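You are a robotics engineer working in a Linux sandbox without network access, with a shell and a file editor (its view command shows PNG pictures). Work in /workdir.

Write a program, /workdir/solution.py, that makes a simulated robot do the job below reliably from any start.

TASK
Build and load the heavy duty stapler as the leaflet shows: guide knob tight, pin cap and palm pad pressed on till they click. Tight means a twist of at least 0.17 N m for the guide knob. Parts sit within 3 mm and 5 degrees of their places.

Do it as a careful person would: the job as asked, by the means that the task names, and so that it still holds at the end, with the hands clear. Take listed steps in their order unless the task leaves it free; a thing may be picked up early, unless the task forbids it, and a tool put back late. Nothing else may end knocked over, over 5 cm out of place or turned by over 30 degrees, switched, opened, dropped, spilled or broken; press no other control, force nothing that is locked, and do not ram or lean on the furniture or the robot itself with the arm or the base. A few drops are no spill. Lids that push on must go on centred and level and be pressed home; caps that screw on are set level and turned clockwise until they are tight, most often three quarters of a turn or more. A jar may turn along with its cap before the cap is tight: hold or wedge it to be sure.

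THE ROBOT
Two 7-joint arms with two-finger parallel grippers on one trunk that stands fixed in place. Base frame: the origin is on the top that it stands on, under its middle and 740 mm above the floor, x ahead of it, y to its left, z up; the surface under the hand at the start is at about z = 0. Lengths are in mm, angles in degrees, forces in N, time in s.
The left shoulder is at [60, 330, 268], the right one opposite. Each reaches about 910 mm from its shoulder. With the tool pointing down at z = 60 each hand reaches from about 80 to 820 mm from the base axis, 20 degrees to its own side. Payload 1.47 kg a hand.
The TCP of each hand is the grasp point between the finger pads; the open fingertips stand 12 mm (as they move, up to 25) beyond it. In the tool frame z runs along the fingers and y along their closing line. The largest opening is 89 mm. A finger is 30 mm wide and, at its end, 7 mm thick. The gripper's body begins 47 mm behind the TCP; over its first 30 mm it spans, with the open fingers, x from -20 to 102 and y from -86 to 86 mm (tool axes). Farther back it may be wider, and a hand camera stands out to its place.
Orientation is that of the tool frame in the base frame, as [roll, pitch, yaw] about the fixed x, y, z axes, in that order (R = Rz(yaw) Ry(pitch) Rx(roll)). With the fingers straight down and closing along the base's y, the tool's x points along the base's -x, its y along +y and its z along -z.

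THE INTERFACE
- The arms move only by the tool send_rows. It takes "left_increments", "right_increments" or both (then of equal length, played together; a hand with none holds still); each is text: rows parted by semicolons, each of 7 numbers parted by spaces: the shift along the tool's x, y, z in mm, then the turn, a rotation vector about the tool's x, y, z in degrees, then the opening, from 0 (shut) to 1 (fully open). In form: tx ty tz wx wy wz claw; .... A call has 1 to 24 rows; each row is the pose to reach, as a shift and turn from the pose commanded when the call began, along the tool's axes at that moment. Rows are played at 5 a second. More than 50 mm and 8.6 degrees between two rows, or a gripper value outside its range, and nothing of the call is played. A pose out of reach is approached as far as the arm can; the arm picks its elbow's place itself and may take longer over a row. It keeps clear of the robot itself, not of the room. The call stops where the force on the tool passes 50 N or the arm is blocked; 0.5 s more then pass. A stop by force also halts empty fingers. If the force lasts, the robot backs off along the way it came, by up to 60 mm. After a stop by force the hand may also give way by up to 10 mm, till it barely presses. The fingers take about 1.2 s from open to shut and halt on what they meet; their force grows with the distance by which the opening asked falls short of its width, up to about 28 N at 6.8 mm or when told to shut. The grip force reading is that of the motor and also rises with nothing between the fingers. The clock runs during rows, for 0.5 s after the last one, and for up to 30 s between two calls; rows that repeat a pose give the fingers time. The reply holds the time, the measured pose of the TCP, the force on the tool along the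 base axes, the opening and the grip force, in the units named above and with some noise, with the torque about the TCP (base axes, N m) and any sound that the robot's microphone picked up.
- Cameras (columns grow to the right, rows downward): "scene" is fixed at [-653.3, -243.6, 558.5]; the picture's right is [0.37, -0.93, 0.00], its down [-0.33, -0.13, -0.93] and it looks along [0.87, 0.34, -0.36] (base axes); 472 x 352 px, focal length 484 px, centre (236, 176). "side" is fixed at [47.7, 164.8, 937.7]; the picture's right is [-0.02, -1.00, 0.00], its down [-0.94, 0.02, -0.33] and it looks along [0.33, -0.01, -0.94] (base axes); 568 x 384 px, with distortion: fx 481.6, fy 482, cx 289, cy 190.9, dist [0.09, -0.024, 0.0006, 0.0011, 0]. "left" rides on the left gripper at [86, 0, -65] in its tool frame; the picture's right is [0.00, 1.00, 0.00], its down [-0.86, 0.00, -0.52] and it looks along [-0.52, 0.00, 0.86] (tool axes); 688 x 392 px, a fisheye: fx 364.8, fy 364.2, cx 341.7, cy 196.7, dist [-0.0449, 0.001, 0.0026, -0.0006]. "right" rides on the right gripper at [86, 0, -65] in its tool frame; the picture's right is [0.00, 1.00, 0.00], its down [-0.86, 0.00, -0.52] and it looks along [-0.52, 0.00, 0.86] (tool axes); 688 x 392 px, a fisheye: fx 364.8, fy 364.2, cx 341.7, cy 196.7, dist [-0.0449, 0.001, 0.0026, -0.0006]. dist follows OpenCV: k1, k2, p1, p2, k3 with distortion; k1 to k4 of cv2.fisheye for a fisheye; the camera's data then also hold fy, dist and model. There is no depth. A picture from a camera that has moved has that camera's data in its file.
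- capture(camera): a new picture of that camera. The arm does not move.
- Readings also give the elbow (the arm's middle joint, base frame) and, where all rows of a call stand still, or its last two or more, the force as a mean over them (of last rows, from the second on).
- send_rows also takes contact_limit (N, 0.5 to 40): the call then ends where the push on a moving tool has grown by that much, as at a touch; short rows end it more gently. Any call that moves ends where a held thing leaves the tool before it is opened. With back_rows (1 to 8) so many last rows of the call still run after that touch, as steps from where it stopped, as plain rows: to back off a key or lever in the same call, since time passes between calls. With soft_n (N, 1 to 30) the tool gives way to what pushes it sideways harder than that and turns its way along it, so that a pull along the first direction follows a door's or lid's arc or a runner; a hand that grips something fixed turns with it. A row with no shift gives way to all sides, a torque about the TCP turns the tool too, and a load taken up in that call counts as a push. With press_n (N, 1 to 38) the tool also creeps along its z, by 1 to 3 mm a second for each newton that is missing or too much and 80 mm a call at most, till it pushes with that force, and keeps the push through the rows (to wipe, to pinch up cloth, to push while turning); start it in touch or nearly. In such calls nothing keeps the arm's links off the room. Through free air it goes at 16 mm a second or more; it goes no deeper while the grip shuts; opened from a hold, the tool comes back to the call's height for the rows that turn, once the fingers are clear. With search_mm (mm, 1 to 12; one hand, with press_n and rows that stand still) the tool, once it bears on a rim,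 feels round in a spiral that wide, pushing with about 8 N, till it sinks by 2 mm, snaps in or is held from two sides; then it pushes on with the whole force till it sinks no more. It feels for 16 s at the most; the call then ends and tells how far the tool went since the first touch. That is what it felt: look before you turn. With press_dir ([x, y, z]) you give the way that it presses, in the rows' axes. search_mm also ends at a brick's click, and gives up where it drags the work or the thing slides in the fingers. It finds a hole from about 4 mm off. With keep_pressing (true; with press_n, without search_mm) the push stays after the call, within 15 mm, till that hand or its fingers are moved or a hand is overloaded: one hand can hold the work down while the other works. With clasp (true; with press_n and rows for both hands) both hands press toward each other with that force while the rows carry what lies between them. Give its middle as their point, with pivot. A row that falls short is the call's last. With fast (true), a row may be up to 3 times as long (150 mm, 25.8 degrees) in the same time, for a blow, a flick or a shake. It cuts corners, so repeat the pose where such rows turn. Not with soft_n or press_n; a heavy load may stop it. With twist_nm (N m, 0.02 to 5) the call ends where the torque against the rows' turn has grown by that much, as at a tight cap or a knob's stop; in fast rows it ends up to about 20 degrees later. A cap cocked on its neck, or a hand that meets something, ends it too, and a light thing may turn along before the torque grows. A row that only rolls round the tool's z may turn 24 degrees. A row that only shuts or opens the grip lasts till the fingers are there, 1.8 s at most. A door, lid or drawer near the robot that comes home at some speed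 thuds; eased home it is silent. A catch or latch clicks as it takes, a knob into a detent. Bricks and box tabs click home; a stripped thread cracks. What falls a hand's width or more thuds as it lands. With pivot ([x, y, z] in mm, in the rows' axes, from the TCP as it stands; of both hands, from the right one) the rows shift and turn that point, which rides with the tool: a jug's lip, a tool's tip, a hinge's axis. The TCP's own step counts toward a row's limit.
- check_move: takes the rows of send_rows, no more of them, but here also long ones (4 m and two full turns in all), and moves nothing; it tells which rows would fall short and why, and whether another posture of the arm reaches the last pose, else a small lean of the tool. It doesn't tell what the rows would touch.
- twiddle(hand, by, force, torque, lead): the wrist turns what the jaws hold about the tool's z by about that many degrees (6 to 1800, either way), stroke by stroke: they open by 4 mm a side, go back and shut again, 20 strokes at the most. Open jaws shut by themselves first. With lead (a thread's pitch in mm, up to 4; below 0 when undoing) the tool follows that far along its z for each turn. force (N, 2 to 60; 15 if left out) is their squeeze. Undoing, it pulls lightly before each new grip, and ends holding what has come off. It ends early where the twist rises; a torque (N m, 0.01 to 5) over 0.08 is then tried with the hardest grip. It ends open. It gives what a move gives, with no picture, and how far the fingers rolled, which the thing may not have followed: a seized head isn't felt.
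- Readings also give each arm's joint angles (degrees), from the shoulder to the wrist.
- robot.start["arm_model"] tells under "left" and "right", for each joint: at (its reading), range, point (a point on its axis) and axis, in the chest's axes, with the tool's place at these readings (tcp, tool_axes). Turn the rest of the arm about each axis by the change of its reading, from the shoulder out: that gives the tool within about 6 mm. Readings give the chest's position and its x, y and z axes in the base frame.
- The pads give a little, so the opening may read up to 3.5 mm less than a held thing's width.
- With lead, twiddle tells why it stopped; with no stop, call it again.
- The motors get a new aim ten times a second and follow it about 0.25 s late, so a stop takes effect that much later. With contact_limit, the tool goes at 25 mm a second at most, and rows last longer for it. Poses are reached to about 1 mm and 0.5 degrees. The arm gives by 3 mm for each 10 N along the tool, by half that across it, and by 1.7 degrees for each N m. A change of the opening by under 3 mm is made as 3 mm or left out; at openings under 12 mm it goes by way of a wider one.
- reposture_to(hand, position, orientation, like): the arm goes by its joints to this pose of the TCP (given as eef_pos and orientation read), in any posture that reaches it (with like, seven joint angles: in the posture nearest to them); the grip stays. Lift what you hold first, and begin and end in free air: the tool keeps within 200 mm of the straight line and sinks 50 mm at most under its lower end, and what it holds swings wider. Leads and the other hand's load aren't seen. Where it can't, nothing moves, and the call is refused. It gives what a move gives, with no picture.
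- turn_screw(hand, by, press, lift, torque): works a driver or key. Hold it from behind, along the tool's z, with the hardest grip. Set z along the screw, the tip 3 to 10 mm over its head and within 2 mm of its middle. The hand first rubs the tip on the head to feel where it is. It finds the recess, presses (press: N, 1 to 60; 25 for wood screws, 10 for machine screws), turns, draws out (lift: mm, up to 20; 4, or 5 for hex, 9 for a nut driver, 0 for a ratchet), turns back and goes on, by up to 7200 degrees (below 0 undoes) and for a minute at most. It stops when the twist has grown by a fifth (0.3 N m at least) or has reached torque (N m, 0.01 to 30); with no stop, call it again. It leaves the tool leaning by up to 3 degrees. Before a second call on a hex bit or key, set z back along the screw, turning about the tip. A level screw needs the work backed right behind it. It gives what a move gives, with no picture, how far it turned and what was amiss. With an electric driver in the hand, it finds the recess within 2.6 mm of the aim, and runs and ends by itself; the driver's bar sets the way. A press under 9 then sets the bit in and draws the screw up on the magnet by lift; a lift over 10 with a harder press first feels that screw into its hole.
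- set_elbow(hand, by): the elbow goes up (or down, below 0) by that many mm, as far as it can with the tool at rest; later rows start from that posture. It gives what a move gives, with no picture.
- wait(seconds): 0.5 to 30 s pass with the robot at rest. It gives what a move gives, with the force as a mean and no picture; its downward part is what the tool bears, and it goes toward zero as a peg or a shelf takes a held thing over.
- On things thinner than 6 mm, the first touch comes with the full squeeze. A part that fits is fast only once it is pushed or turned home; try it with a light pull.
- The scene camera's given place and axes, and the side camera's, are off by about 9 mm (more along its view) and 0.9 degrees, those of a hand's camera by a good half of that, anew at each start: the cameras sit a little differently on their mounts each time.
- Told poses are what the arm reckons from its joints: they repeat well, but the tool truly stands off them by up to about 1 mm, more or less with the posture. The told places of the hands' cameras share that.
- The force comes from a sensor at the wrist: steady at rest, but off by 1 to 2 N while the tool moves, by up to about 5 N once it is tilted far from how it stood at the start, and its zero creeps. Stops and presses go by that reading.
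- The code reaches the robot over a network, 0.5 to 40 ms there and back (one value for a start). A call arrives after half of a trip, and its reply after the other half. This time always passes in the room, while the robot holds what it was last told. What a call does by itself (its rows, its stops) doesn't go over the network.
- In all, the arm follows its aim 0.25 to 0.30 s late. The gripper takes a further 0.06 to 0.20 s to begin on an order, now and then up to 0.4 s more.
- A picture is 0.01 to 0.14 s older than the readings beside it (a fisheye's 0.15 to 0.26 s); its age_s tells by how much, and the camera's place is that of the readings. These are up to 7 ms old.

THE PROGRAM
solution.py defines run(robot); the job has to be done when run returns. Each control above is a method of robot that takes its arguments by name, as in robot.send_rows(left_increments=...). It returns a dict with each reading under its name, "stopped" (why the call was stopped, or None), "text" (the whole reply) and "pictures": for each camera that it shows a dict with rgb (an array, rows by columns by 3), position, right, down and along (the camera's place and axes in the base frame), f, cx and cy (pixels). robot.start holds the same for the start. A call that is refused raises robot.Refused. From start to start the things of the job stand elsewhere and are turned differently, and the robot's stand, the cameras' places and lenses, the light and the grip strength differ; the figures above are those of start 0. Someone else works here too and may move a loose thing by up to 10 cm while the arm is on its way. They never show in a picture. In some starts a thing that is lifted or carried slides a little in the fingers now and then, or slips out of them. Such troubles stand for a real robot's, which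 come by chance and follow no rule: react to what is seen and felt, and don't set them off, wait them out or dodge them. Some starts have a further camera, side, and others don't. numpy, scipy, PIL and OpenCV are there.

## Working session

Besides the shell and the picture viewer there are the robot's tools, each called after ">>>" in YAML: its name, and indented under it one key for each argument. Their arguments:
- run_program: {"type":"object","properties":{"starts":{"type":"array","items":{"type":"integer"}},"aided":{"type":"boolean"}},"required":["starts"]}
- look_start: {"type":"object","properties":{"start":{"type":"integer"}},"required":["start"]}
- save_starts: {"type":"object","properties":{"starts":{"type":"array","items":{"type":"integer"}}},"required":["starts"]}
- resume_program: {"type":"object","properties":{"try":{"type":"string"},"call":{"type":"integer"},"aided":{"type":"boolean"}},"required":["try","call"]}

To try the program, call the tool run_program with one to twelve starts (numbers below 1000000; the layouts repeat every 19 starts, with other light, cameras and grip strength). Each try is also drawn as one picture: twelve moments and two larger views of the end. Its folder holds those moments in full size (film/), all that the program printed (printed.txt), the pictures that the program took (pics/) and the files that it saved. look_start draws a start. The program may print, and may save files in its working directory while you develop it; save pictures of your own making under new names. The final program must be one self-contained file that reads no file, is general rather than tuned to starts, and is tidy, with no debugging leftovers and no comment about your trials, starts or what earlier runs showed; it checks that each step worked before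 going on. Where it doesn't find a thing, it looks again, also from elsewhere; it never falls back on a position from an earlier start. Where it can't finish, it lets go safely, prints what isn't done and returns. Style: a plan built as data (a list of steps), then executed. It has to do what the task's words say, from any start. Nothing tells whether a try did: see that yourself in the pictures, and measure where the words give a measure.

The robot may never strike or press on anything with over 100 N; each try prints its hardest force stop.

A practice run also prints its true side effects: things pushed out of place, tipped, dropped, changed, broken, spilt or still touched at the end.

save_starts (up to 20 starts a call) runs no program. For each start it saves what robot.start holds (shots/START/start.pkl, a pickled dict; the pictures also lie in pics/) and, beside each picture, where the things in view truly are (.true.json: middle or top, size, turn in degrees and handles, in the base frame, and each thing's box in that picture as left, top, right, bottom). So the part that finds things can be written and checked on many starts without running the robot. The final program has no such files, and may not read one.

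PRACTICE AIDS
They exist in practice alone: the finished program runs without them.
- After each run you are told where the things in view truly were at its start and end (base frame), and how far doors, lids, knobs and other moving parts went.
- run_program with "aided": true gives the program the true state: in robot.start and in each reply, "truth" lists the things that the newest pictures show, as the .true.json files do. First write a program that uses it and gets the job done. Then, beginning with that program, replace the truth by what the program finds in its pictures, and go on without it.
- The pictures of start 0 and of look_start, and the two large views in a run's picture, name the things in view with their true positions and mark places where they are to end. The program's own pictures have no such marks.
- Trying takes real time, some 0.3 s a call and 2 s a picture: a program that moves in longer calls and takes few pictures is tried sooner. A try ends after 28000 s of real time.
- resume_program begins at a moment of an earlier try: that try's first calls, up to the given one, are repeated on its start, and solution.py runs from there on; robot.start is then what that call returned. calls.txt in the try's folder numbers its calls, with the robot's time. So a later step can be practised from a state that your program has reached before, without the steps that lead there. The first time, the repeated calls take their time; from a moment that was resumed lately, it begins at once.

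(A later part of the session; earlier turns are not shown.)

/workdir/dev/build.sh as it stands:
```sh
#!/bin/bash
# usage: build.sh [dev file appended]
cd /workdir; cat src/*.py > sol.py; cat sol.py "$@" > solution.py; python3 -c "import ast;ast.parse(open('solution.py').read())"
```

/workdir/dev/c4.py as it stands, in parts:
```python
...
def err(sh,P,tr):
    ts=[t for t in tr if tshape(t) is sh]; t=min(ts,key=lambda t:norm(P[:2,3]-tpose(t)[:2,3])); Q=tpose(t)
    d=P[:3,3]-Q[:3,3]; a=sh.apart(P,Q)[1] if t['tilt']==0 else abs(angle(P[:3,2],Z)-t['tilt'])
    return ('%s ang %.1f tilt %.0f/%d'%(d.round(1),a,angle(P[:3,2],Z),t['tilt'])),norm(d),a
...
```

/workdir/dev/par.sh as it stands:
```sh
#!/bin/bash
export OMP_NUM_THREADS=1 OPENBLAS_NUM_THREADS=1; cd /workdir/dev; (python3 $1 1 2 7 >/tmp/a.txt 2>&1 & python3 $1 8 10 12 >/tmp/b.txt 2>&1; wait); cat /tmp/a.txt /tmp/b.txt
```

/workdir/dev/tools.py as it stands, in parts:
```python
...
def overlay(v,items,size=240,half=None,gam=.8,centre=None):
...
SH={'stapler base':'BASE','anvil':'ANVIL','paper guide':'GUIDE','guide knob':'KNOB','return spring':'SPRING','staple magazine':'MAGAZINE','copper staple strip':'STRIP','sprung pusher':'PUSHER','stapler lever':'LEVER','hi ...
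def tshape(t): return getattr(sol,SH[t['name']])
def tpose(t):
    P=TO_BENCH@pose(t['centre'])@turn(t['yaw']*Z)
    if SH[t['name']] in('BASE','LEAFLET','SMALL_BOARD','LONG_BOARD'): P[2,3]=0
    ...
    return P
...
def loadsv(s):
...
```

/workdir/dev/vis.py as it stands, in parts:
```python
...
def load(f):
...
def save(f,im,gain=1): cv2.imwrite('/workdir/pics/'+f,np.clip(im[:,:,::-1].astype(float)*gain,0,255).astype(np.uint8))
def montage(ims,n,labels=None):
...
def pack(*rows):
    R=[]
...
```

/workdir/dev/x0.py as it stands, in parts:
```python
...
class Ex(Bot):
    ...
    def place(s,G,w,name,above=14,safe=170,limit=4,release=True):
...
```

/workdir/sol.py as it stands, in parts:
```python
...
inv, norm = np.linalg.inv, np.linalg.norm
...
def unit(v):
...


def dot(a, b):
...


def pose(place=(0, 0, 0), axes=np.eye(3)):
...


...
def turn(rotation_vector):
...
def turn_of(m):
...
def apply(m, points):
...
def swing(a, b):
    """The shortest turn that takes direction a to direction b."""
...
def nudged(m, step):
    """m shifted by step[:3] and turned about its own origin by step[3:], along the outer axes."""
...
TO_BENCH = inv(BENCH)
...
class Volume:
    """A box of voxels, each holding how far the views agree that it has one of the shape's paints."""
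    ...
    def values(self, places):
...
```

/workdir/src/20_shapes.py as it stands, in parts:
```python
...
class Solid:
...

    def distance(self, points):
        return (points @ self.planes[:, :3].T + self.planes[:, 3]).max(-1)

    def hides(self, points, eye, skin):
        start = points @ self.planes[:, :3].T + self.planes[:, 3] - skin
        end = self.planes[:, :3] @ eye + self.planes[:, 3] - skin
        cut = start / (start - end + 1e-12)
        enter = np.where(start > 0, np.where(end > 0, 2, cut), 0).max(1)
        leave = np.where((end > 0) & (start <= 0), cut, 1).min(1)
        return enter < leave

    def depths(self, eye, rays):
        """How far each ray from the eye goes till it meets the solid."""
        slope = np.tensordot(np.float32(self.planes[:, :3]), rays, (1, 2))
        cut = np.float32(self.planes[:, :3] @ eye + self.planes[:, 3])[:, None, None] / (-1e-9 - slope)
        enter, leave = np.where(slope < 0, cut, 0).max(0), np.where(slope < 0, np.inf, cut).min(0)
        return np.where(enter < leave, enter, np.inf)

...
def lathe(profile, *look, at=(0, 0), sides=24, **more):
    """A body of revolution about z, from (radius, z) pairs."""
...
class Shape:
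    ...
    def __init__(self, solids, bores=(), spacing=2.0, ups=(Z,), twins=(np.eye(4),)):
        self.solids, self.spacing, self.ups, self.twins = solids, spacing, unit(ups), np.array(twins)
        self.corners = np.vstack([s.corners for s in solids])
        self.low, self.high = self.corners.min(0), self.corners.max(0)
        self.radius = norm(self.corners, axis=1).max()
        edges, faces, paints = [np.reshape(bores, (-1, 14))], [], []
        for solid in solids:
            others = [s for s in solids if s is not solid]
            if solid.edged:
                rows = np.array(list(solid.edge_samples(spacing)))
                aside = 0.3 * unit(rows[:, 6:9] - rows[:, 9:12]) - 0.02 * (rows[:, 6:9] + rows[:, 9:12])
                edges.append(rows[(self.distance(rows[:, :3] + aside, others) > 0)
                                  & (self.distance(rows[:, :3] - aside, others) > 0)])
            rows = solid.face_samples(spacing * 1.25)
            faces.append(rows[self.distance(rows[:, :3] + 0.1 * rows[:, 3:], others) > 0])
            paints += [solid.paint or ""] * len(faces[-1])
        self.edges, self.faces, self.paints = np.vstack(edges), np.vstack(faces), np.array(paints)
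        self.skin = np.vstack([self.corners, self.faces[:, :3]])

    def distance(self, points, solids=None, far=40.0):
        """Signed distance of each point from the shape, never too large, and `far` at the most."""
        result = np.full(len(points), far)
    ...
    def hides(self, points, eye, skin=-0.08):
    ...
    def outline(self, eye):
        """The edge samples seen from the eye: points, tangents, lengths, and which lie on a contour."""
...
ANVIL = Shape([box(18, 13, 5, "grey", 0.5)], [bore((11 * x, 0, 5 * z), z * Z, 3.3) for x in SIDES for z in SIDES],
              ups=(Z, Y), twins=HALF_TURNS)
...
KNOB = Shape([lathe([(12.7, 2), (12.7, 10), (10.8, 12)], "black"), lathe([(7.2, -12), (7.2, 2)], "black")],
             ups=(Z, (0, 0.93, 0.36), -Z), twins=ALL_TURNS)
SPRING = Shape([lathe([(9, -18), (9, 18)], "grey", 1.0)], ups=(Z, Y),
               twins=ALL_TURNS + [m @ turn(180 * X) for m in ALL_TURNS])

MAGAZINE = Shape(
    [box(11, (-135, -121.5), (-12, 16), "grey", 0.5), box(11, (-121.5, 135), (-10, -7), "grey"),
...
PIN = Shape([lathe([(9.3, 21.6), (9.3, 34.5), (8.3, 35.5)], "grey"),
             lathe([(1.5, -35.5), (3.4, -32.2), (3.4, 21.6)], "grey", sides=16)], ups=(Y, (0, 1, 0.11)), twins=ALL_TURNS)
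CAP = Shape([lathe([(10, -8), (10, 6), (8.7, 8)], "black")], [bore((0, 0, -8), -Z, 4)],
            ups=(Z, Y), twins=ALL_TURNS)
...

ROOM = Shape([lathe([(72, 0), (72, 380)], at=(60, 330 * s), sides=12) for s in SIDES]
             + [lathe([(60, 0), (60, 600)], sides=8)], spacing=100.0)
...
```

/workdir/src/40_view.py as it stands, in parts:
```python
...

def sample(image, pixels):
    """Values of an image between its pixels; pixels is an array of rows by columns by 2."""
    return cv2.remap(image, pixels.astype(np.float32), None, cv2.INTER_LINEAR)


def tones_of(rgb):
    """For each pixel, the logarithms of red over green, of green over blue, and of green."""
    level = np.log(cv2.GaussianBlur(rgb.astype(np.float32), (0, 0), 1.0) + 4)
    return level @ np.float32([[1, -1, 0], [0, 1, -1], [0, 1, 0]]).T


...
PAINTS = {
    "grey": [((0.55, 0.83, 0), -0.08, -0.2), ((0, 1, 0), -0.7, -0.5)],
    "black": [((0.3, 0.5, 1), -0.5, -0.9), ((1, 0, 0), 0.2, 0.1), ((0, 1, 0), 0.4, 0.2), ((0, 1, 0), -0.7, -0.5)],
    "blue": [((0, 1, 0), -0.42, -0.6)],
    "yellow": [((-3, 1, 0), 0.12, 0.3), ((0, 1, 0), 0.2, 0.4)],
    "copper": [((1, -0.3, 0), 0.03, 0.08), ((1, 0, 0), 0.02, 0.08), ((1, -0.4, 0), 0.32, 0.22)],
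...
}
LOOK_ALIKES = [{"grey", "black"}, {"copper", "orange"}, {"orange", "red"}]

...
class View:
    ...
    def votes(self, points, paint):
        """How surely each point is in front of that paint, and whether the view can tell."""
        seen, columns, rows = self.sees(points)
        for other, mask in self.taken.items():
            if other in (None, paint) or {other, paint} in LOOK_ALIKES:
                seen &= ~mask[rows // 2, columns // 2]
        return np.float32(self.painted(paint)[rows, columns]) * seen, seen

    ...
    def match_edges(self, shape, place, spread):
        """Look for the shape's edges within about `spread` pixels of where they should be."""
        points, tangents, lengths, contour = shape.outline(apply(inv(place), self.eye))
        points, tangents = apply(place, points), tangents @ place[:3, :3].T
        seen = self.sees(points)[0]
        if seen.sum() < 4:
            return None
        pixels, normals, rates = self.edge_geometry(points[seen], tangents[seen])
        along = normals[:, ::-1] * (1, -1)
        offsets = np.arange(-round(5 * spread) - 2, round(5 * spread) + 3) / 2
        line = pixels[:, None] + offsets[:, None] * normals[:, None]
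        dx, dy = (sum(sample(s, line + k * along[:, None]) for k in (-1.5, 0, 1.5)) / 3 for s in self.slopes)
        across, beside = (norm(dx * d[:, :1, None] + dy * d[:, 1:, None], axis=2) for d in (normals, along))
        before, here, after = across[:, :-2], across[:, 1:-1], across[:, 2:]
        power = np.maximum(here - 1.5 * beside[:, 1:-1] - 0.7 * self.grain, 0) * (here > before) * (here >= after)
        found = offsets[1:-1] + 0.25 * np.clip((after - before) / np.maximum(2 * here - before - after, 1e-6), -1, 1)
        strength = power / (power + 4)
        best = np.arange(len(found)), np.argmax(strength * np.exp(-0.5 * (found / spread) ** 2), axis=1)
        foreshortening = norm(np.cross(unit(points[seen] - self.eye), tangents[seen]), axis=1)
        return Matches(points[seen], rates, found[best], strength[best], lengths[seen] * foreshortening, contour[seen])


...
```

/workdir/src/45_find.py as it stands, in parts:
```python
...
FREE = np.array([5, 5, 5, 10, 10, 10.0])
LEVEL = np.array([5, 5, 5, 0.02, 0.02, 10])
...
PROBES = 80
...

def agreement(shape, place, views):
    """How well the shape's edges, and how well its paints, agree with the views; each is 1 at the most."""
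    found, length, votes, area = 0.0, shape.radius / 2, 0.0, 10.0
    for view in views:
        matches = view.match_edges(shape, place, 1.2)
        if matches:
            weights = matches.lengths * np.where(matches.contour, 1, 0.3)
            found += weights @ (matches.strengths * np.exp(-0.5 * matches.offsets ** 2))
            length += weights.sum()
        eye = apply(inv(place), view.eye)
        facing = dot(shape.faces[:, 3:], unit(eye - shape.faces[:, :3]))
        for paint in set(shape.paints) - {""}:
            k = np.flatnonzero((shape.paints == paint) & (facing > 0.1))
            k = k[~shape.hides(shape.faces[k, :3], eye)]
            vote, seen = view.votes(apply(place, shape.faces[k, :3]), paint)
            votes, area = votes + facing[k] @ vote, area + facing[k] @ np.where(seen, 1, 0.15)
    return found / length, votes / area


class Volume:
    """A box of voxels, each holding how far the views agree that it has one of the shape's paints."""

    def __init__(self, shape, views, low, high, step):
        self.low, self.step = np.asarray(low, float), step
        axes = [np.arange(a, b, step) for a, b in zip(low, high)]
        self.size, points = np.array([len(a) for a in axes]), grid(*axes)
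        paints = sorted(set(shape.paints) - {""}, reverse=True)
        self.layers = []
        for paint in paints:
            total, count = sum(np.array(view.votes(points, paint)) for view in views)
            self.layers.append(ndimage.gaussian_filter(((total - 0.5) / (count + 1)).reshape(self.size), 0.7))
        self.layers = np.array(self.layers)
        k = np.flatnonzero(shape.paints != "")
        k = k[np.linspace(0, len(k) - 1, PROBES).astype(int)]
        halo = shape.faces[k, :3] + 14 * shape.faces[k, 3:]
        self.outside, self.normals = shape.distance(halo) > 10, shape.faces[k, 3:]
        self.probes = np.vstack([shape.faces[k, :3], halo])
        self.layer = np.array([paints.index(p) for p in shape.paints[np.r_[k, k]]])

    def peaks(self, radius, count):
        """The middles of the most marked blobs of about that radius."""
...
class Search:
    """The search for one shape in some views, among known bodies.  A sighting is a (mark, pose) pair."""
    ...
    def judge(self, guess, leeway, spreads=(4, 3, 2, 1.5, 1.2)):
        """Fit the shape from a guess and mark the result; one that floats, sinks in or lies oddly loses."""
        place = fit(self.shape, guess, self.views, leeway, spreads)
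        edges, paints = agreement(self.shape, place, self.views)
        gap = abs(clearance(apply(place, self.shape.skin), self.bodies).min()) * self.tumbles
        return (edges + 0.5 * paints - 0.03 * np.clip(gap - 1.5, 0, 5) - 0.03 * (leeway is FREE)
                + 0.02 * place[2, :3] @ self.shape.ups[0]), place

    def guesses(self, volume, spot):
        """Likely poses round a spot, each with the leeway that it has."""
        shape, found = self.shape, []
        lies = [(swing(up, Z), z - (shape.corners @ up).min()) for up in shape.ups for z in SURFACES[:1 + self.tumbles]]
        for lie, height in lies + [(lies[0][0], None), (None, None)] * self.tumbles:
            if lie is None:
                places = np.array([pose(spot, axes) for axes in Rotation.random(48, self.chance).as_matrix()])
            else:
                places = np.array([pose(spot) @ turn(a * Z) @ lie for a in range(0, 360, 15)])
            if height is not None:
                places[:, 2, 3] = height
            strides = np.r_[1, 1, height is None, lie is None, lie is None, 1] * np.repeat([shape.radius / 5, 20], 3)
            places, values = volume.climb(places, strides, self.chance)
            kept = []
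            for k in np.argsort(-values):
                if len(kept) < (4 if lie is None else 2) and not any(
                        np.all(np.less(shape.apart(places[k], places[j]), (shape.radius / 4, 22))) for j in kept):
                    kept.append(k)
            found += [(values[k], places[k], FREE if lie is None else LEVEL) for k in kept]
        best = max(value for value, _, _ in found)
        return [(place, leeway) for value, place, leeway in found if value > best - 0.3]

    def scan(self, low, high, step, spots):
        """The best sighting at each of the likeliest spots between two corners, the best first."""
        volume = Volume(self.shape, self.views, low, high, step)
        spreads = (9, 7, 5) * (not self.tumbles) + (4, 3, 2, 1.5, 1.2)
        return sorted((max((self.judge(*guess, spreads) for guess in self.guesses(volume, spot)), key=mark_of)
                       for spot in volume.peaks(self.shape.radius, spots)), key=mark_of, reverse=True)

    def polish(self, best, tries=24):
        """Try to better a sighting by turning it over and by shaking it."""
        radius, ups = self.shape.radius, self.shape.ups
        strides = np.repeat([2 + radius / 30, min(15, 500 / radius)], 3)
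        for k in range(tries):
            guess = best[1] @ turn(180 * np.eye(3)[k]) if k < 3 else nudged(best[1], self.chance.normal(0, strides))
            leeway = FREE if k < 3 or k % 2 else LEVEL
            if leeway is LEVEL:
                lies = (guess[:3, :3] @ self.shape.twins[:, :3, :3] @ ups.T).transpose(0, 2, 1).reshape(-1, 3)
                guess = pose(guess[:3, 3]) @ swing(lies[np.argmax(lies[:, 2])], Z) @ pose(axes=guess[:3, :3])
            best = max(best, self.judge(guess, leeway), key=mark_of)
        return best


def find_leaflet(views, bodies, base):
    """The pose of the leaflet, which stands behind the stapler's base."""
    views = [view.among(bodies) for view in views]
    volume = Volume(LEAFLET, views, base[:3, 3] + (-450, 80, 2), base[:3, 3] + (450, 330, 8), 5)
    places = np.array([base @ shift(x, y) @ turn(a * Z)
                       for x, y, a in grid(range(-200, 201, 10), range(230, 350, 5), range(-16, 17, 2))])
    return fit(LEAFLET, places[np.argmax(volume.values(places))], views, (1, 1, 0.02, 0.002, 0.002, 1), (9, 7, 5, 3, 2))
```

```bash
cd /workdir; python3 - <<'E'
s=open('src/45_find.py').read()
a=s.index('def agreement('); b=s.index('class Volume')
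s=s[:a]+'''def agreement(shape, place, views):
    """A mark of up to 1.5: are the shape's edges seen, and its paints inside its outline but not round it?"""
    edges, inside, outside = np.array([0, shape.radius / 2]), np.array([0, 10.0]), np.array([0, 10.0])
    points, normals = shape.faces[shape.probes, :3], shape.faces[shape.probes, 3:]
    halo, paints = points + (4 + shape.radius / 15) * normals, shape.paints[shape.probes]
    for view in views:
        matches = view.match_edges(shape, place, 1.2)
        if matches:
            weights = matches.lengths * np.where(matches.contour, 1, 0.3)
            edges += weights @ (matches.strengths * np.exp(-0.5 * matches.offsets ** 2)), weights.sum()
        eye = apply(inv(place), view.eye)
        sight = unit(eye - points)
        facing = dot(normals, sight)
        mirrors_table = (paints == "steel") & ((2 * facing[:, None] * normals - sight) @ place[2, :3] < 0)
        shown = (facing > 0.1) & ~mirrors_table & ~shape.hides(points, eye)
        beside = ~shape.hides(2 * halo - eye, eye, 2.0)
        for paint in set(paints):
            k = shown & (paints == paint)
            votes, seen = view.votes(apply(place, points[k]), paint)
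            inside += facing[k] @ votes, facing[k] @ np.where(seen, 1, 0.15)
            votes, seen = view.votes(apply(place, halo[beside & (paints == paint)]), paint)
            outside += np.maximum(votes, 0).sum(), seen.sum()
    return edges[0] / edges[1] + 0.5 * inside[0] / inside[1] - outside[0] / outside[1]


'''+s[b:]
s=s.replace('''        edges, paints = agreement(self.shape, place, self.views)
''','').replace('(edges + 0.5 * paints - 0.03','(agreement(self.shape, place, self.views) - 0.03')
s=s.replace('''        k = np.flatnonzero(shape.paints != "")
        k = k[np.linspace(0, len(k) - 1, PROBES).astype(int)]
''','''        k = shape.probes[np.linspace(0, len(shape.probes) - 1, PROBES).astype(int)]
''').replace('paints = sorted(set(shape.paints) - {""}, reverse=True)','paints = list(dict.fromkeys(shape.paints[shape.probes]))')
s=s.replace('''        return [(place, leeway) for value, place, leeway in found if value > best - 0.3]
''','''        return best, [(place, leeway) for value, place, leeway in found if value > best - 0.3]
''')
s=s.replace('''        return sorted((max((self.judge(*guess, spreads) for guess in self.guesses(volume, spot)), key=mark_of)
                       for spot in volume.peaks(self.shape.radius, spots)), key=mark_of, reverse=True)
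''','''        groups = [self.guesses(volume, spot) for spot in volume.peaks(self.shape.radius, spots)]
        return sorted((max((self.judge(*guess, spreads) for guess in guesses), key=mark_of) for value, guesses in groups
                       if value > max(map(mark_of, groups)) - 0.45), key=mark_of, reverse=True)
''')
a=s.index('    def polish'); b=s.index('def find_leaflet')
s=s[:a]+'''    def polish(self, best):
        """Try to better a sighting by turning it over, and by moving it along and about each of its axes."""
        shape = self.shape
        strides = np.diag(np.r_[np.clip((shape.high - shape.low) / 10, 2.5, 5), [min(12, 300 / shape.radius)] * 3])
        for step in [*np.eye(6)[3:] * 180, *(k * stride for k in (1, -1, 2.5, -2.5) for stride in strides)]:
            guess = best[1] @ nudged(np.eye(4), step)
            ups = (guess[:3, :3] @ shape.twins[:, :3, :3] @ shape.ups.T).transpose(0, 2, 1).reshape(-1, 3)
            levelling = turn_of(swing(ups[np.argmax(ups[:, 2])], Z))
            if norm(levelling) < 15:
                best = max(best, self.judge(nudged(guess, np.r_[0, 0, 0, levelling]), LEVEL), key=mark_of)
            if norm(levelling) > 1.5:
                best = max(best, self.judge(guess, FREE), key=mark_of)
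        return best


'''+s[b:]
open('src/45_find.py','w').write(s)
s=open('src/20_shapes.py').read()
s=s.replace('''        self.skin = np.vstack([self.corners, self.faces[:, :3]])
''','''        self.skin = np.vstack([self.corners, self.faces[:, :3]])
        painted = np.flatnonzero(self.paints != "")
        self.probes = painted[::len(painted) // 300 + 1]
''')
import re
for nm in ('ANVIL','MAGAZINE','PIN','PUSHER'):
    a=s.index(nm+' = Shape'); b=s.index('\n\n',a); s=s[:a]+s[a:b].replace('"grey"','"steel"')+s[b:]
open('src/20_shapes.py','w').write(s)
s=open('src/40_view.py').read()
s=s.replace('''LOOK_ALIKES = [{"grey", "black"}''','''PAINTS["steel"] = PAINTS["grey"]
LOOK_ALIKES = [{"grey", "steel", "black"}''')
open('src/40_view.py','w').write(s)
E
bash dev/build.sh; cd dev; cat > c6.py <<'E'
from c4 import *
for s in map(int,sys.argv[1:]):
    cam,V,tr,W=loadsv(s); ok=[]; t0=time.time(); ims=[]
    for i in range(8,len(V),3):
        vs=V[i:i+3]; nm=SH[vs[0].tag[0]]; sh=getattr(sol,nm); c=apply(TO_BENCH,vs[0].tag[1])
        B=[b for b in W if not(b[0] is sh and norm(b[1][:3,3]-c)<20)]
        se=Search(sh,vs,B); r=sh.radius+20; m=se.scan((c[0]-r,c[1]-r,1),(c[0]+r,c[1]+r,50),2,1); mk,P=se.polish(m[0])
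        e,d,a=err(sh,P,[t for v in vs for t in v.truth])
        if d>1.5 or a>2 or mk<.7: print('%-11s %.2f>%.2f'%(nm,m[0][0],mk),e); ims+=[overlay(v,[(sh,P)],200) for v in vs]
        else: ok.append('%s %.2f'%(nm[:4],mk))
    print('==',s,*ok,'%.0fs'%(time.time()-t0))
    if ims: save('m%d.png'%s,montage(ims,6))
E
bash par.sh c4.py | grep -v leaflet; bash par.sh c6.py
```

```text
== 1 [0.18 0.33]
SMALL_BOARD 0.82>0.82 [-0.5 -0.9 -2.6] ang 0.2 tilt 0/0 n6 next -1.00
LONG_BOARD  0.47>0.47 [ 0.6  0.4 -1.9] ang 0.2 tilt 0/0 n8 next -0.05
MAGAZINE    0.85>1.00 [-0.2  0.3 -2.3] ang 0.2 tilt 0/0 n8 next 0.02
STRIP       0.91>0.91 [-0.8 -0.5 -1.1] ang 0.0 tilt 90/90 n2 next 0.83
PIN         0.57>0.57 [-42.  175.3 -17.5] ang 87.5 tilt 3/90 n5 next 0.31
ANVIL       1.00>1.00 [-0.8 -0.8 -1.9] ang 0.6 tilt 0/0 n3 next -0.13
SPRING      0.39>0.51 [ 340.2 -194.8    3.8] ang 70.8 tilt 109/0 n5 next 0.23
BASE 0.87 LEVE 1.03 GUID 0.99 PAD 1.18 PUSH 0.90 STRI 0.86 KNOB 1.01 CAP 0.99 67s
== 2 [0.19 0.36]
LONG_BOARD  0.55>0.55 [ 1.8 -0.7 -1. ] ang 0.2 tilt 0/0 n6 next -1.00
STRIP       0.80>0.81 [ 0.8  1.  -0.5] ang 0.1 tilt 0/0 n2 next 0.72
PIN         0.36>0.38 [ 23.3 192.4  40. ] ang 85.7 tilt 176/90 n5 next 0.13
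SPRING      0.34>0.51 [ 277.7 -214.6    4.8] ang 67.3 tilt 67/0 n5 next 0.23
BASE 0.71 SMAL 0.81 LEVE 1.01 MAGA 1.03 GUID 0.91 PAD 1.10 PUSH 0.86 STRI 0.73 KNOB 0.87 CAP 0.88 ANVI 0.79 62s
== 7 [0.26 0.41]
LONG_BOARD  0.37>0.37 [ 0.9  0.4 -1.4] ang 0.2 tilt 0/0 n8 next 0.20
STRIP       0.86>0.86 [-0.  -0.2 -1.1] ang 0.2 tilt 0/0 n2 next 0.76
PIN         0.46>0.47 [ 93.8  53.6 -26.7] ang 87.0 tilt 3/90 n5 next 0.21
ANVIL       0.40>0.56 [-1.6 -0.5  2.7] ang 24.0 tilt 37/13 n4 next 0.24
SPRING      0.16>0.39 [205.2 159.9  25.5] ang 73.5 tilt 73/0 n5 next 0.11
BASE 0.64 SMAL 0.69 LEVE 0.95 MAGA 1.00 GUID 0.85 PAD 1.06 PUSH 0.80 STRI 0.76 KNOB 0.86 CAP 0.90 61s
== 8 [0.16 0.31]
SMALL_BOARD 0.91>0.91 [-0.  -0.7 -2. ] ang 0.1 tilt 0/0 n6 next -1.00
LONG_BOARD  0.54>0.54 [ 1.1  0.1 -1.5] ang 0.2 tilt 0/0 n8 next 0.33
STRIP       0.87>0.87 [-0.1  0.3 -1.3] ang 0.3 tilt 0/0 n2 next 0.81
CAP         0.13>0.18 [308.6 -21.7  -3. ] ang 60.1 tilt 60/0 n5 next 0.04
PIN         0.38>0.40 [-60.3 211.9 -16.8] ang 0.0 tilt 90/90 n5 next 0.11
SPRING      0.26>0.68 [356.7 -63.7  18.9] ang 0.0 tilt 90/90 n4 next 0.20
BASE 0.65 LEVE 1.03 MAGA 0.99 GUID 0.88 PAD 1.12 PUSH 0.91 STRI 0.81 KNOB 0.80 ANVI 0.95 67s
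== 10 [0.19 0.32]
SMALL_BOARD 0.91>0.91 [-0.2 -0.5 -2.2] ang 0.2 tilt 0/0 n6 next -1.00
LONG_BOARD  0.53>0.53 [ 0.7  0.4 -1.9] ang 0.2 tilt 0/0 n5 next -1.00
MAGAZINE    1.04>1.04 [ 0.2  0.5 -2.2] ang 0.1 tilt 0/0 n8 next -0.24
STRIP       0.89>0.89 [-0.6 -0.2 -0.9] ang 0.2 tilt 0/0 n2 next 0.80
PIN         0.34>0.41 [ -3.8 167.2  25.2] ang 88.7 tilt 179/90 n5 next 0.21
SPRING      0.46>0.61 [301.5  -1.4   1.2] ang 90.0 tilt 90/0 n5 next 0.39
BASE 0.71 LEVE 1.03 GUID 0.86 PAD 1.14 PUSH 0.88 STRI 0.80 KNOB 0.88 CAP 0.99 ANVI 0.97 63s
== 12 [0.23 0.36]
BASE        0.59>0.59 [-0.3  0.1 -0.3] ang 0.5 tilt 0/0 n6 next 0.44
LONG_BOARD  0.58>0.58 [ 0.4  0.  -1.1] ang 0.2 tilt 0/0 n6 next -1.00
MAGAZINE    0.71>0.87 [ 0.9 -0.9 -1.5] ang 179.9 tilt 0/0 n8 next 0.48
STRIP       0.86>0.87 [ 0.3 -0.6  0. ] ang 0.3 tilt 0/0 n2 next 0.85
PIN         0.34>0.36 [ 50.7 162.9  36. ] ang 81.0 tilt 171/90 n5 next 0.31
SMAL 0.80 LEVE 0.89 GUID 0.97 PAD 1.09 PUSH 0.90 STRI 0.85 KNOB 0.92 CAP 0.89 ANVI 1.00 SPRI 0.94 57s
SPRING      0.81>0.83 [-0.2 -0.5 -1.5] ang 0.9 tilt 0/0
STRIP       0.80>0.82 [ 0.4 -0.  -1.7] ang 0.4 tilt 0/0
== 1 ANVI 0.81 GUID 1.05 STRI 0.81 PUSH 0.89 KNOB 0.93 CAP 1.06 9s
STRIP       0.89>0.90 [1.1 1.4 0.4] ang 0.0 tilt 0/0
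STRIP       0.79>0.81 [ 1.5  1.3 -0.1] ang 2.8 tilt 3/0
CAP         1.01>1.02 [1.2 0.1 0.9] ang 0.9 tilt 0/0
== 2 ANVI 0.92 GUID 0.98 SPRI 0.85 PUSH 0.78 KNOB 0.71 10s
ANVIL       0.04>0.12 [-4.2 -4.7  5.8] ang 109.2 tilt 122/13
STRIP       0.61>0.65 [ 0.7 -0.7 -0.8] ang 3.2 tilt 3/0
KNOB        0.79>0.82 [ 0.2  0.3 -0.1] ang 5.4 tilt 5/0
== 7 GUID 0.95 SPRI 0.78 STRI 0.70 PUSH 0.86 CAP 0.85 11s
ANVIL       0.65>0.65 [ 0.2  0.2 -0.3] ang 0.5 tilt 0/0
SPRING      0.20>0.45 [ 0.3 -0.7 -2.1] ang 0.0 tilt 90/90
STRIP       0.67>0.71 [ 0.7 -0.  -0.8] ang 2.4 tilt 2/0
KNOB        0.63>0.67 [ 0.3 -0.1 -0.6] ang 0.2 tilt 69/69
== 8 GUID 0.86 STRI 0.74 PUSH 0.89 CAP 1.01 9s
KNOB        0.64>0.66 [-0.1  0.  -0.3] ang 0.0 tilt 180/180
== 10 ANVI 0.76 GUID 0.89 SPRI 0.81 STRI 0.95 STRI 0.80 PUSH 0.82 CAP 1.03 9s
ANVIL       0.65>0.66 [ 0.7  0.1 -0.4] ang 0.3 tilt 0/0
STRIP       0.62>0.69 [ 0.6 -0.7 -0.4] ang 0.0 tilt 0/0
KNOB        0.63>0.64 [-0.2 -0.5  0.6] ang 0.8 tilt 0/0
== 12 GUID 1.00 SPRI 0.87 STRI 0.72 PUSH 0.88 CAP 1.02 10s
```

```bash
cd /workdir; sed -i 's/    return edges\[0\] \/ edges\[1\] + 0.5/    agreement.last = np.array([edges[0] \/ edges[1], inside[0] \/ inside[1], outside[0] \/ outside[1]])  # DEV\n&/' src/45_find.py; bash dev/build.sh; cd dev; cat > c7.py <<'E'
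from c4 import *
for s in map(int,sys.argv[1:]):
    cam,V,tr,W=loadsv(s); W=W[:7]; o=[]
    for t in tr:
        sh=tshape(t)
        if sh in (PIN,SPRING,CAP,KNOB,ANVIL):
            P=tpose(t)
            if sh is PIN: P=pose(P[:3,3])@turn(90*Y)
            elif t['tilt']==90: P=P@turn(90*X)
            elif t['tilt']: continue
            se=Search(sh,V[:8],W); m,P=se.judge(P,LEVEL); o.append('%s %.2f %s'%(SH[t['name']],m,agreement.last))
    print(s,*sorted(o),sep=' | ')
E
bash par.sh c7.py
```

```text
1 | ANVIL 1.00 [0.54 0.91 0.  ] | CAP 0.98 [0.77 0.4  0.  ] | KNOB 0.97 [0.64 0.63 0.  ] | PIN 0.84 [0.46 0.78 0.01] | SPRING 0.95 [0.57 0.72 0.  ]
2 | CAP 0.87 [0.7  0.34 0.  ] | PIN 0.82 [0.43 0.78 0.  ] | SPRING 0.93 [0.52 0.79 0.  ]
7 | CAP 0.88 [0.7  0.33 0.  ] | KNOB 0.85 [0.59 0.52 0.01] | PIN 0.80 [0.41 0.78 0.  ] | SPRING 0.84 [0.46 0.81 0.05]
8 | ANVIL 0.94 [0.51 0.82 0.  ] | CAP 0.93 [0.78 0.29 0.  ] | PIN 0.81 [0.44 0.76 0.  ] | SPRING 0.70 [0.52 0.39 0.  ]
10 | ANVIL 0.97 [0.51 0.89 0.  ] | CAP 0.98 [0.72 0.54 0.  ] | PIN 0.79 [0.41 0.76 0.  ] | SPRING 0.91 [0.55 0.7  0.  ]
12 | ANVIL 1.00 [0.52 0.93 0.  ] | CAP 0.89 [0.75 0.28 0.  ] | KNOB 0.92 [0.64 0.54 0.  ] | PIN 0.82 [0.44 0.77 0.01] | SPRING 0.94 [0.57 0.7  0.  ]
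```

View /workdir/pics/m8.png

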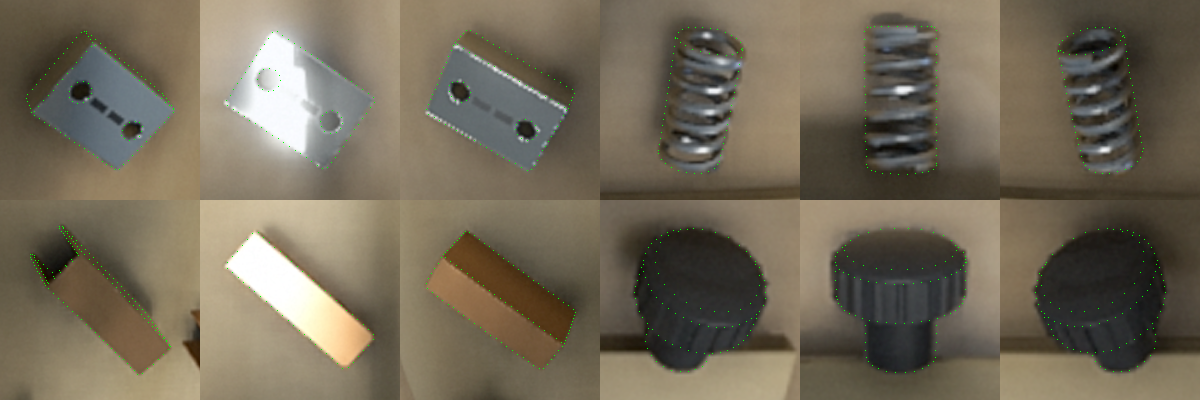

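```bash
cd /workdir; python3 - <<'E'
s=open('src/45_find.py').read()
s=s.replace('''        return best, [(place, leeway)''','''        return [(place, leeway)''')
s=s.replace('''        groups = [self.guesses(volume, spot) for spot in volume.peaks(self.shape.radius, spots)]
        return sorted((max((self.judge(*guess, spreads) for guess in guesses), key=mark_of) for value, guesses in groups
                       if value > max(map(mark_of, groups)) - 0.45), key=mark_of, reverse=True)
''','''        return sorted((max((self.judge(*guess, spreads) for guess in self.guesses(volume, spot)), key=mark_of)
                       for spot in volume.peaks(self.shape.radius, spots)), key=mark_of, reverse=True)
''')
s=s.replace('''    def polish(self, best):''','''    def polish(self, sighting):''').replace('''        shape = self.shape
        strides''','''        shape, best = self.shape, sighting
        strides''').replace('''key=mark_of)
        return best
''','''key=mark_of)
        return best if best[0] < sighting[0] + 0.04 else self.polish(best)
''').replace('- outside[0] / outside[1]\n','- 0.7 * outside[0] / outside[1]\n')
open('src/45_find.py','w').write(s)
E
bash dev/build.sh; cd dev; export OMP_NUM_THREADS=1 OPENBLAS_NUM_THREADS=1; python3 -m cProfile -s tottime c4.py 12 | head -42 | cut -c1-150
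```

```text
== 12 [0.23 0.36]
BASE        0.62>0.62 [-0.3  0.1 -0.3] ang 0.5 tilt 0/0 n8 next 0.49
leaflet [ 5.9  0.4 -0.2] ang 0.1 tilt 0/0
LONG_BOARD  0.58>0.58 [ 0.4  0.  -1.1] ang 0.2 tilt 0/0 n7 next -0.06
STRIP       0.86>0.87 [ 0.3 -0.6  0. ] ang 0.3 tilt 0/0 n2 next 0.85
PIN         0.35>0.36 [ 48.1 163.3  35.4] ang 83.4 tilt 173/90 n5 next 0.31
SMAL 0.81 LEVE 0.89 MAGA 1.00 GUID 0.97 PAD 1.10 PUSH 0.90 STRI 0.85 KNOB 0.92 CAP 0.89 ANVI 1.00 SPRI 0.94 106s
         37249244 function calls (37032671 primitive calls) in 106.951 seconds

   Ordered by: internal time

   ncalls  tottime  percall  cumtime  percall filename:lineno(function)
  1282895   18.880    0.000   18.880    0.000 {method 'reduce' of 'numpy.ufunc' objects}
   253864   11.105    0.000   20.552    0.000 sol.py:111(hides)
   206148    8.748    0.000    8.748    0.000 {remap}
    48296    8.124    0.000   80.930    0.002 sol.py:474(match_edges)
   274864    6.620    0.000   16.050    0.000 sol.py:485(<genexpr>)
   169578    4.374    0.000    6.799    0.000 sol.py:382(project)
    48296    3.404    0.000   27.322    0.001 sol.py:224(outline)
   459697    2.573    0.000   10.962    0.000 _linalg.py:2623(norm)
    19668    2.472    0.000    3.653    0.000 sol.py:630(values)
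    65824    2.380    0.000   12.295    0.000 sol.py:449(sees)
   103074    2.239    0.000    8.686    0.000 sol.py:486(<genexpr>)
   147171    2.238    0.000    7.198    0.000 numeric.py:1556(cross)
   302489    1.958    0.000    2.017    0.000 sol.py:51(apply)
   169579    1.790    0.000    2.401    0.000 _polynomial_impl.py:711(polyval)
   124521    1.783    0.000    2.014    0.000 _methods.py:98(_clip)
   888371    1.670    0.000    2.599    0.000 numeric.py:1420(normalize_axis_tuple)
   243714    1.504    0.000    3.305    0.000 _linalg.py:557(inv)
   271111    1.213    0.000    4.009    0.000 sol.py:24(unit)
    17520    1.199    0.000    7.977    0.000 sol.py:457(votes)
   441661    1.189    0.000    4.356    0.000 numeric.py:1482(moveaxis)
   238174    0.986    0.000    0.986    0.000 {built-in method numpy._core._multiarray_umath.c_einsum}
      976    0.941    0.001   18.760    0.019 sol.py:574(agreement)
   756302    0.900    0.000    0.900    0.000 {method 'astype' of 'numpy.ndarray' objects}
    47463    0.815    0.000    1.051    0.000 _index_tricks_impl.py:344(__getitem__)
    68734    0.732    0.000   22.759    0.000 {built-in method builtins.sum}
    34358    0.715    0.000    8.458    0.000 sol.py:465(edge_geometry)
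      977    0.601    0.001   73.162    0.075 sol.py:514(fit)
   361883    0.580    0.000    0.580    0.000 sol.py:402(frame)
      277    0.510    0.002    3.999    0.014 sol.py:637(climb)
   236008    0.433    0.000    1.655    0.000 sol.py:29(dot)
```

```bash
cd /workdir/dev; cat > c5.py <<'E'
from tools import *
ims=[]
for s in (12,7):
    cam,V,tr,W=loadsv(s); W=W[:-3]
    se=Search(PIN,V[:8],W)
    vol=Volume(PIN,se.views,(-800,-170,2),(-20,400,45),4)
    im=cv2.cvtColor(cv2.resize(((vol.layers[0].max(2).T[::-1]+1)*127).astype(np.uint8),None,fx=2.5,fy=2.5),cv2.COLOR_GRAY2RGB)
    pk=vol.peaks(PIN.radius,10)
    for k,p in enumerate(pk): cv2.putText(im,str(k),(int((p[0]+800)/4*2.5),int((400-p[1])/4*2.5)),0,.4,(255,0,0))
    ims.append(im)
    p=pk[np.argmin(norm(pk-(-506,35,24),axis=1))]; print(p)
    for g,l in se.guesses(vol,p): m,P=se.judge(g,l); print(g[:3,3],g[:3,2],vol.values(g[None]),'%.2f'%m)
    print(vol.values((pose((-506,35,24))@turn(90*Y))[None]))
save('m.png',pack(ims))
E
python3 c5.py
```

```text
[-432.   38.   34.]
[-454.04   32.54   17.3 ] [1.   0.05 0.  ] [0.39] 0.78
[-453.52   32.6    14.9 ] [ 0.99 -0.02  0.11] [0.39] 0.66
[-454.2    37.66   31.79] [ 1.   -0.06  0.  ] [0.51] 0.73
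[-451.37   40.12   40.45] [ 1.   -0.04  0.  ] [0.38] 0.25
[-430.56   38.36   51.71] [-0.04 -0.08 -1.  ] [0.59] 0.41
[-430.     37.97   49.28] [-0.02  0.16  0.99] [0.58] -0.34
[-429.16   35.82   35.74] [-0.08  0.21  0.98] [0.53] -0.36
[-427.07   37.87   37.47] [ 0.08 -0.14 -0.99] [0.51] 0.16
[-0.24]
[-480.   38.   30.]
[-506.     31.96   17.3 ] [1. 0. 0.] [0.34] 0.76
[-505.4    32.24   14.9 ] [0.99 0.04 0.11] [0.33] 0.67
[-506.02   36.25   29.82] [1.   0.04 0.  ] [0.52] 0.77
[-501.68   33.56   20.72] [ 1.   -0.06  0.  ] [0.39] 0.65
[-480.19   37.28   46.83] [-0.12  0.19  0.97] [0.54] -0.52
[-481.01   39.53   46.5 ] [-0.04 -0.06 -1.  ] [0.53] 0.14
[-480.64   37.4    36.99] [-0.15  0.15  0.98] [0.51] -0.50
[-480.54   36.12   27.59] [-0.11  0.25  0.96] [0.48] -0.37
[0.44]
```

View /workdir/pics/m.png

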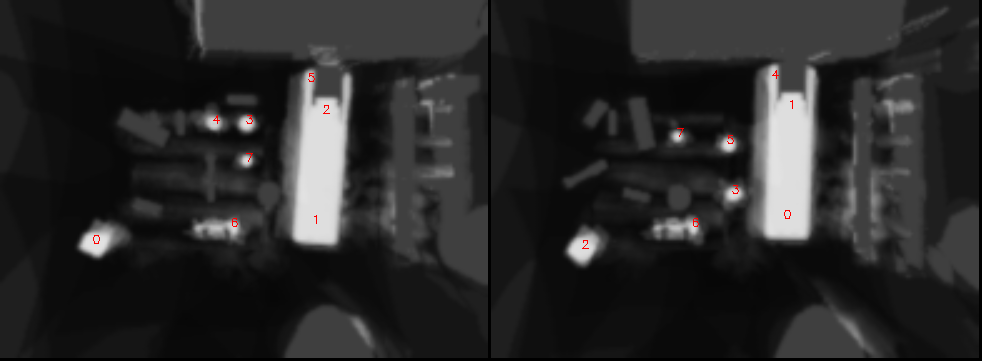

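```bash
cd /workdir; python3 - <<'E'
s=open('src/40_view.py').read()
s=s.replace('or {other, paint} in LOOK_ALIKES:','or any({other, paint} <= alike for alike in LOOK_ALIKES):')
s=s.replace('''        points, tangents, lengths, contour = shape.outline(apply(inv(place), self.eye))
''','''        points, tangents, lengths, contour = shape.outline(apply(inv(place), self.eye))
''')
s=s.replace('''        line = pixels[:, None] + offsets[:, None] * normals[:, None]
        dx, dy = (sum(sample(s, line + k * along[:, None]) for k in (-1.5, 0, 1.5)) / 3 for s in self.slopes)
''','''        lines = np.vstack([(pixels + k * along)[:, None] + offsets[:, None] * normals[:, None] for k in (-1.5, 0, 1.5)])
        dx, dy = (cv2.remap(slope, np.float32(lines), None, cv2.INTER_LINEAR).reshape(3, len(pixels), -1, 3).mean(0)
                  for slope in self.slopes)
''')
a=s.index('def sample('); b=s.index('def tones_of'); s=s[:a]+s[b:]
open('src/40_view.py','w').write(s)
s=open('src/20_shapes.py').read()
a=s.index('    def distance(self, points):'); b=s.index('    def depths')
s=s[:a]+'''    def distance(self, points):
        return (self.planes[:, :3] @ points.T + self.planes[:, 3:]).max(0)

    def hides(self, points, eye, skin):
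        start, end = (self.planes[:, :3] @ p + self.planes[:, 3:] - skin for p in (points.T, eye[:, None]))
        cut = start / (start - end + 1e-12)
        enter = np.where(start > 0, np.where(end > 0, 2, cut), 0).max(0)
        return enter < np.where((end > 0) & (start <= 0), cut, 1).min(0)

'''+s[b:]
s=s.replace('lathe([(72, 0), (72, 380)]','lathe([(72, 0), (95, 380)]')
open('src/20_shapes.py','w').write(s)
E
bash dev/build.sh; bash dev/par.sh c4.py | grep -v -E 'leaflet|^STRIP.*n2|_BOARD'; bash dev/par.sh c6.py
```

```text
== 1 [0.18 0.33]
MAGAZINE    0.99>1.00 [-0.2  0.3 -2.3] ang 0.2 tilt 0/0 n8 next 0.71
PIN         0.83>0.85 [-0.5 -0.  -0.6] ang 0.0 tilt 90/90 n5 next 0.70
ANVIL       1.00>1.00 [-0.8 -0.8 -1.9] ang 0.6 tilt 0/0 n5 next 0.27
BASE 0.89 LEVE 1.03 GUID 0.99 PAD 1.18 PUSH 0.90 STRI 0.86 KNOB 1.01 CAP 0.99 SPRI 0.95 83s
== 2 [0.19 0.36]
BASE 0.72 SMAL 0.81 LEVE 1.01 MAGA 1.03 GUID 0.91 PAD 1.10 PUSH 0.86 STRI 0.73 KNOB 0.88 CAP 0.87 PIN 0.86 ANVI 0.80 SPRI 0.95 86s
== 7 [0.26 0.41]
ANVIL       0.45>0.61 [-1.6 -0.6  2.8] ang 25.3 tilt 38/13 n3 next 0.22
BASE 0.68 SMAL 0.70 LEVE 0.95 MAGA 1.00 GUID 0.85 PAD 1.06 PUSH 0.80 STRI 0.76 KNOB 0.87 CAP 0.90 PIN 0.83 SPRI 0.86 85s
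== 8 [0.16 0.31]
BASE 0.67 LEVE 1.03 MAGA 1.00 GUID 0.88 PAD 1.12 PUSH 0.91 STRI 0.81 KNOB 0.81 CAP 0.94 PIN 0.84 ANVI 0.95 SPRI 0.71 80s
== 10 [0.19 0.32]
BASE 0.73 LEVE 1.03 MAGA 1.02 GUID 0.86 PAD 1.14 PUSH 0.88 STRI 0.80 KNOB 0.91 CAP 0.99 PIN 0.82 ANVI 0.97 SPRI 0.93 79s
== 12 [0.23 0.36]
BASE        0.62>0.62 [-0.3  0.1 -0.3] ang 0.5 tilt 0/0 n8 next 0.49
SMAL 0.81 LEVE 0.89 MAGA 1.00 GUID 0.97 PAD 1.10 PUSH 0.90 STRI 0.85 KNOB 0.92 CAP 0.89 PIN 0.84 ANVI 1.00 SPRI 0.95 82s
SPRING      0.86>0.87 [-0.2 -0.5 -1.5] ang 0.8 tilt 0/0
STRIP       0.80>0.82 [ 0.4 -0.  -1.7] ang 0.4 tilt 0/0
== 1 ANVI 0.86 GUID 1.05 STRI 0.82 PUSH 0.89 KNOB 0.94 CAP 1.06 15s
STRIP       0.89>0.90 [1.1 1.4 0.4] ang 0.0 tilt 0/0
STRIP       0.79>0.81 [ 1.5  1.3 -0.1] ang 2.8 tilt 3/0
CAP         1.01>1.02 [1.2 0.1 0.9] ang 0.9 tilt 0/0
== 2 ANVI 0.93 GUID 0.98 SPRI 0.87 PUSH 0.78 KNOB 0.75 13s
ANVIL       0.04>0.32 [-1.3  0.5  6.4] ang 36.5 tilt 49/13
STRIP       0.61>0.70 [ 0.7 -0.7 -0.8] ang 3.1 tilt 3/0
KNOB        0.79>0.83 [ 0.2  0.3 -0. ] ang 5.1 tilt 5/0
== 7 GUID 0.95 SPRI 0.83 STRI 0.70 PUSH 0.86 CAP 0.86 17s
SPRING      0.33>0.48 [ 0.4 -0.7 -1.7] ang 0.0 tilt 90/90
STRIP       0.67>0.71 [ 0.7 -0.  -0.8] ang 2.4 tilt 2/0
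== 8 ANVI 0.74 GUID 0.86 STRI 0.74 PUSH 0.89 KNOB 0.73 CAP 1.01 15s
== 10 ANVI 0.82 GUID 0.89 SPRI 0.84 STRI 0.95 STRI 0.80 PUSH 0.82 KNOB 0.71 CAP 1.03 13s
STRIP       0.64>0.70 [ 0.6 -0.7 -0.4] ang 0.0 tilt 0/0
== 12 ANVI 0.73 GUID 1.00 SPRI 0.87 STRI 0.72 PUSH 0.88 KNOB 0.83 CAP 1.02 15s
```

View /workdir/pics/m7.png

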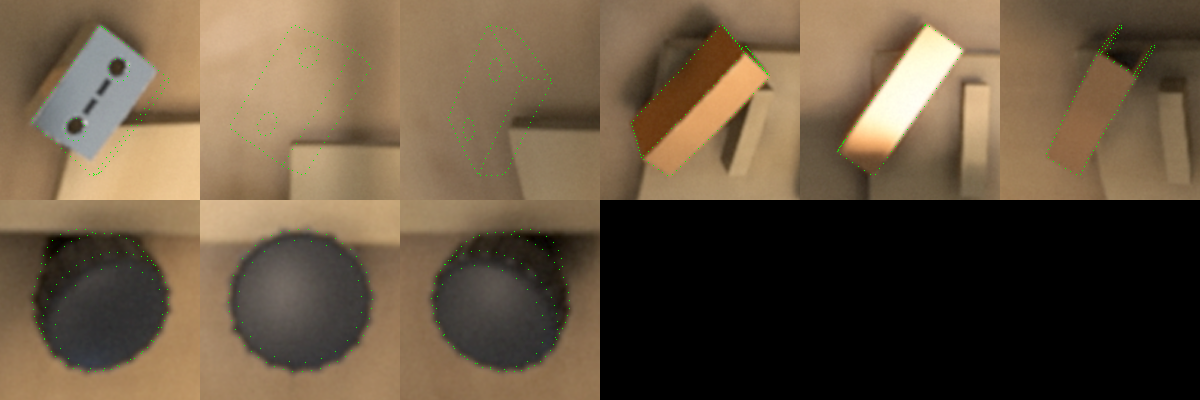

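```bash
cd /workdir; python3 - <<'E'
import pickle,numpy as np
np.set_printoptions(suppress=True,precision=1,linewidth=170)
st=pickle.load(open('shots/5/start.pkl','rb')); m=st['arm_model']['left']
print(np.array(m['point'])+st['chest position'],np.array(m['tcp'])+st['chest position'],m['at'],st['left_elbow'])
E
cat dev/x2.py | head -40; grep -h -o "left_gripper_force.*" runs/024*/printed.txt | head -2; head -c 600 runs/012*/printed.txt; cat dev/x10.py
```

```text
[[ 60.1 330.1 267.9]
 [ 60.1 330.1 267.9]
 [-49.7 205.9 509.6]
 [ -7.1 220.7 536.5]
 [306.3 369.5 590.5]
 [306.3 369.5 590.5]
 [373.1 405.8 493.4]] [372.9 405.8 343.6] [-48.52, -34.45, 24.89, 125.53, 13.77, 86.51, 151.64] [-7.1, 221.0, 536.9]
def run(robot):
    b=Ex(robot); B=b.F=T([349,133,0],rz(-140))
    for k in range(8):
        b.last=robot.twiddle(hand='left',by=300,lead=1.0,torque=0.22); b.say('tw'); b.cmd['left']=b.meas('left')
        b.truth('knob','base')
        if b.last['fingers rolled']<295: break
    print(b.last.keys())
[28.2, -18.8, 2.0, 167.4, 1.1, 31.5, 69.5] [-179.9, -0.1, 40.3]
turn t50 [  0.4 -78.4  62.5] f [-1.14  0.04 -3.  ] tq [ 0.05 -0.04  0.  ] w 24.7 27.8 
[61.7, -22.2, -37.3, 166.6, -24.4, 33.8, -122.7]
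    guide knob [  1.1 -78.   40. ] yaw 10.0 tilt 0 {}
turn t58 [  0.6  -78.31  62.2 ] f [2.86 0.6  0.3 ] tq [0.03 0.03 0.03] w 24.7 27.7 
[62.0, -22.2, -37.7, 166.7, -24.7, 33.7, -117.8]
    guide knob [  1.1 -78.   40. ] yaw 112.0 tilt 0 {}
turn t67 [  0.53 -78.25  62.3 ] f [ 3.26  0.92 -0.1 ] tq [0.03 0.01 0.03] w 24.7 27.8 
[60.7, -21.9, -36.2, 166.7, -23.4, 33.6, -117.6]
    guide knob [  1.1 def run(robot):
    b=Ex(robot); B=b.F=T([350,134,0],rz(-139.1)); S=lambda *v:T(B[:3,:3]@np.array(v,float)); ax=B[:3,0]
    C=b.cmd['left']; A=B@T([-34,118,68])
    for d in [(0,2,0),(0,0,2),(0,-2,0),(0,0,-2),(0,0,0)]:
        b.go('left',S(*d)@C,hold=3); b.say(str(d))
    for n,R in [('x+',rx(8)),('x-',rx(-8)),('y+',ry(3)),('y-',ry(-3)),('z+',rz(3)),('z-',rz(-3)),('0',rz(0))]:
        b.go('left',A@T(R=R)@inv(A)@C,hold=3); b.say(n)
    b.truth('cap','hinge')
```

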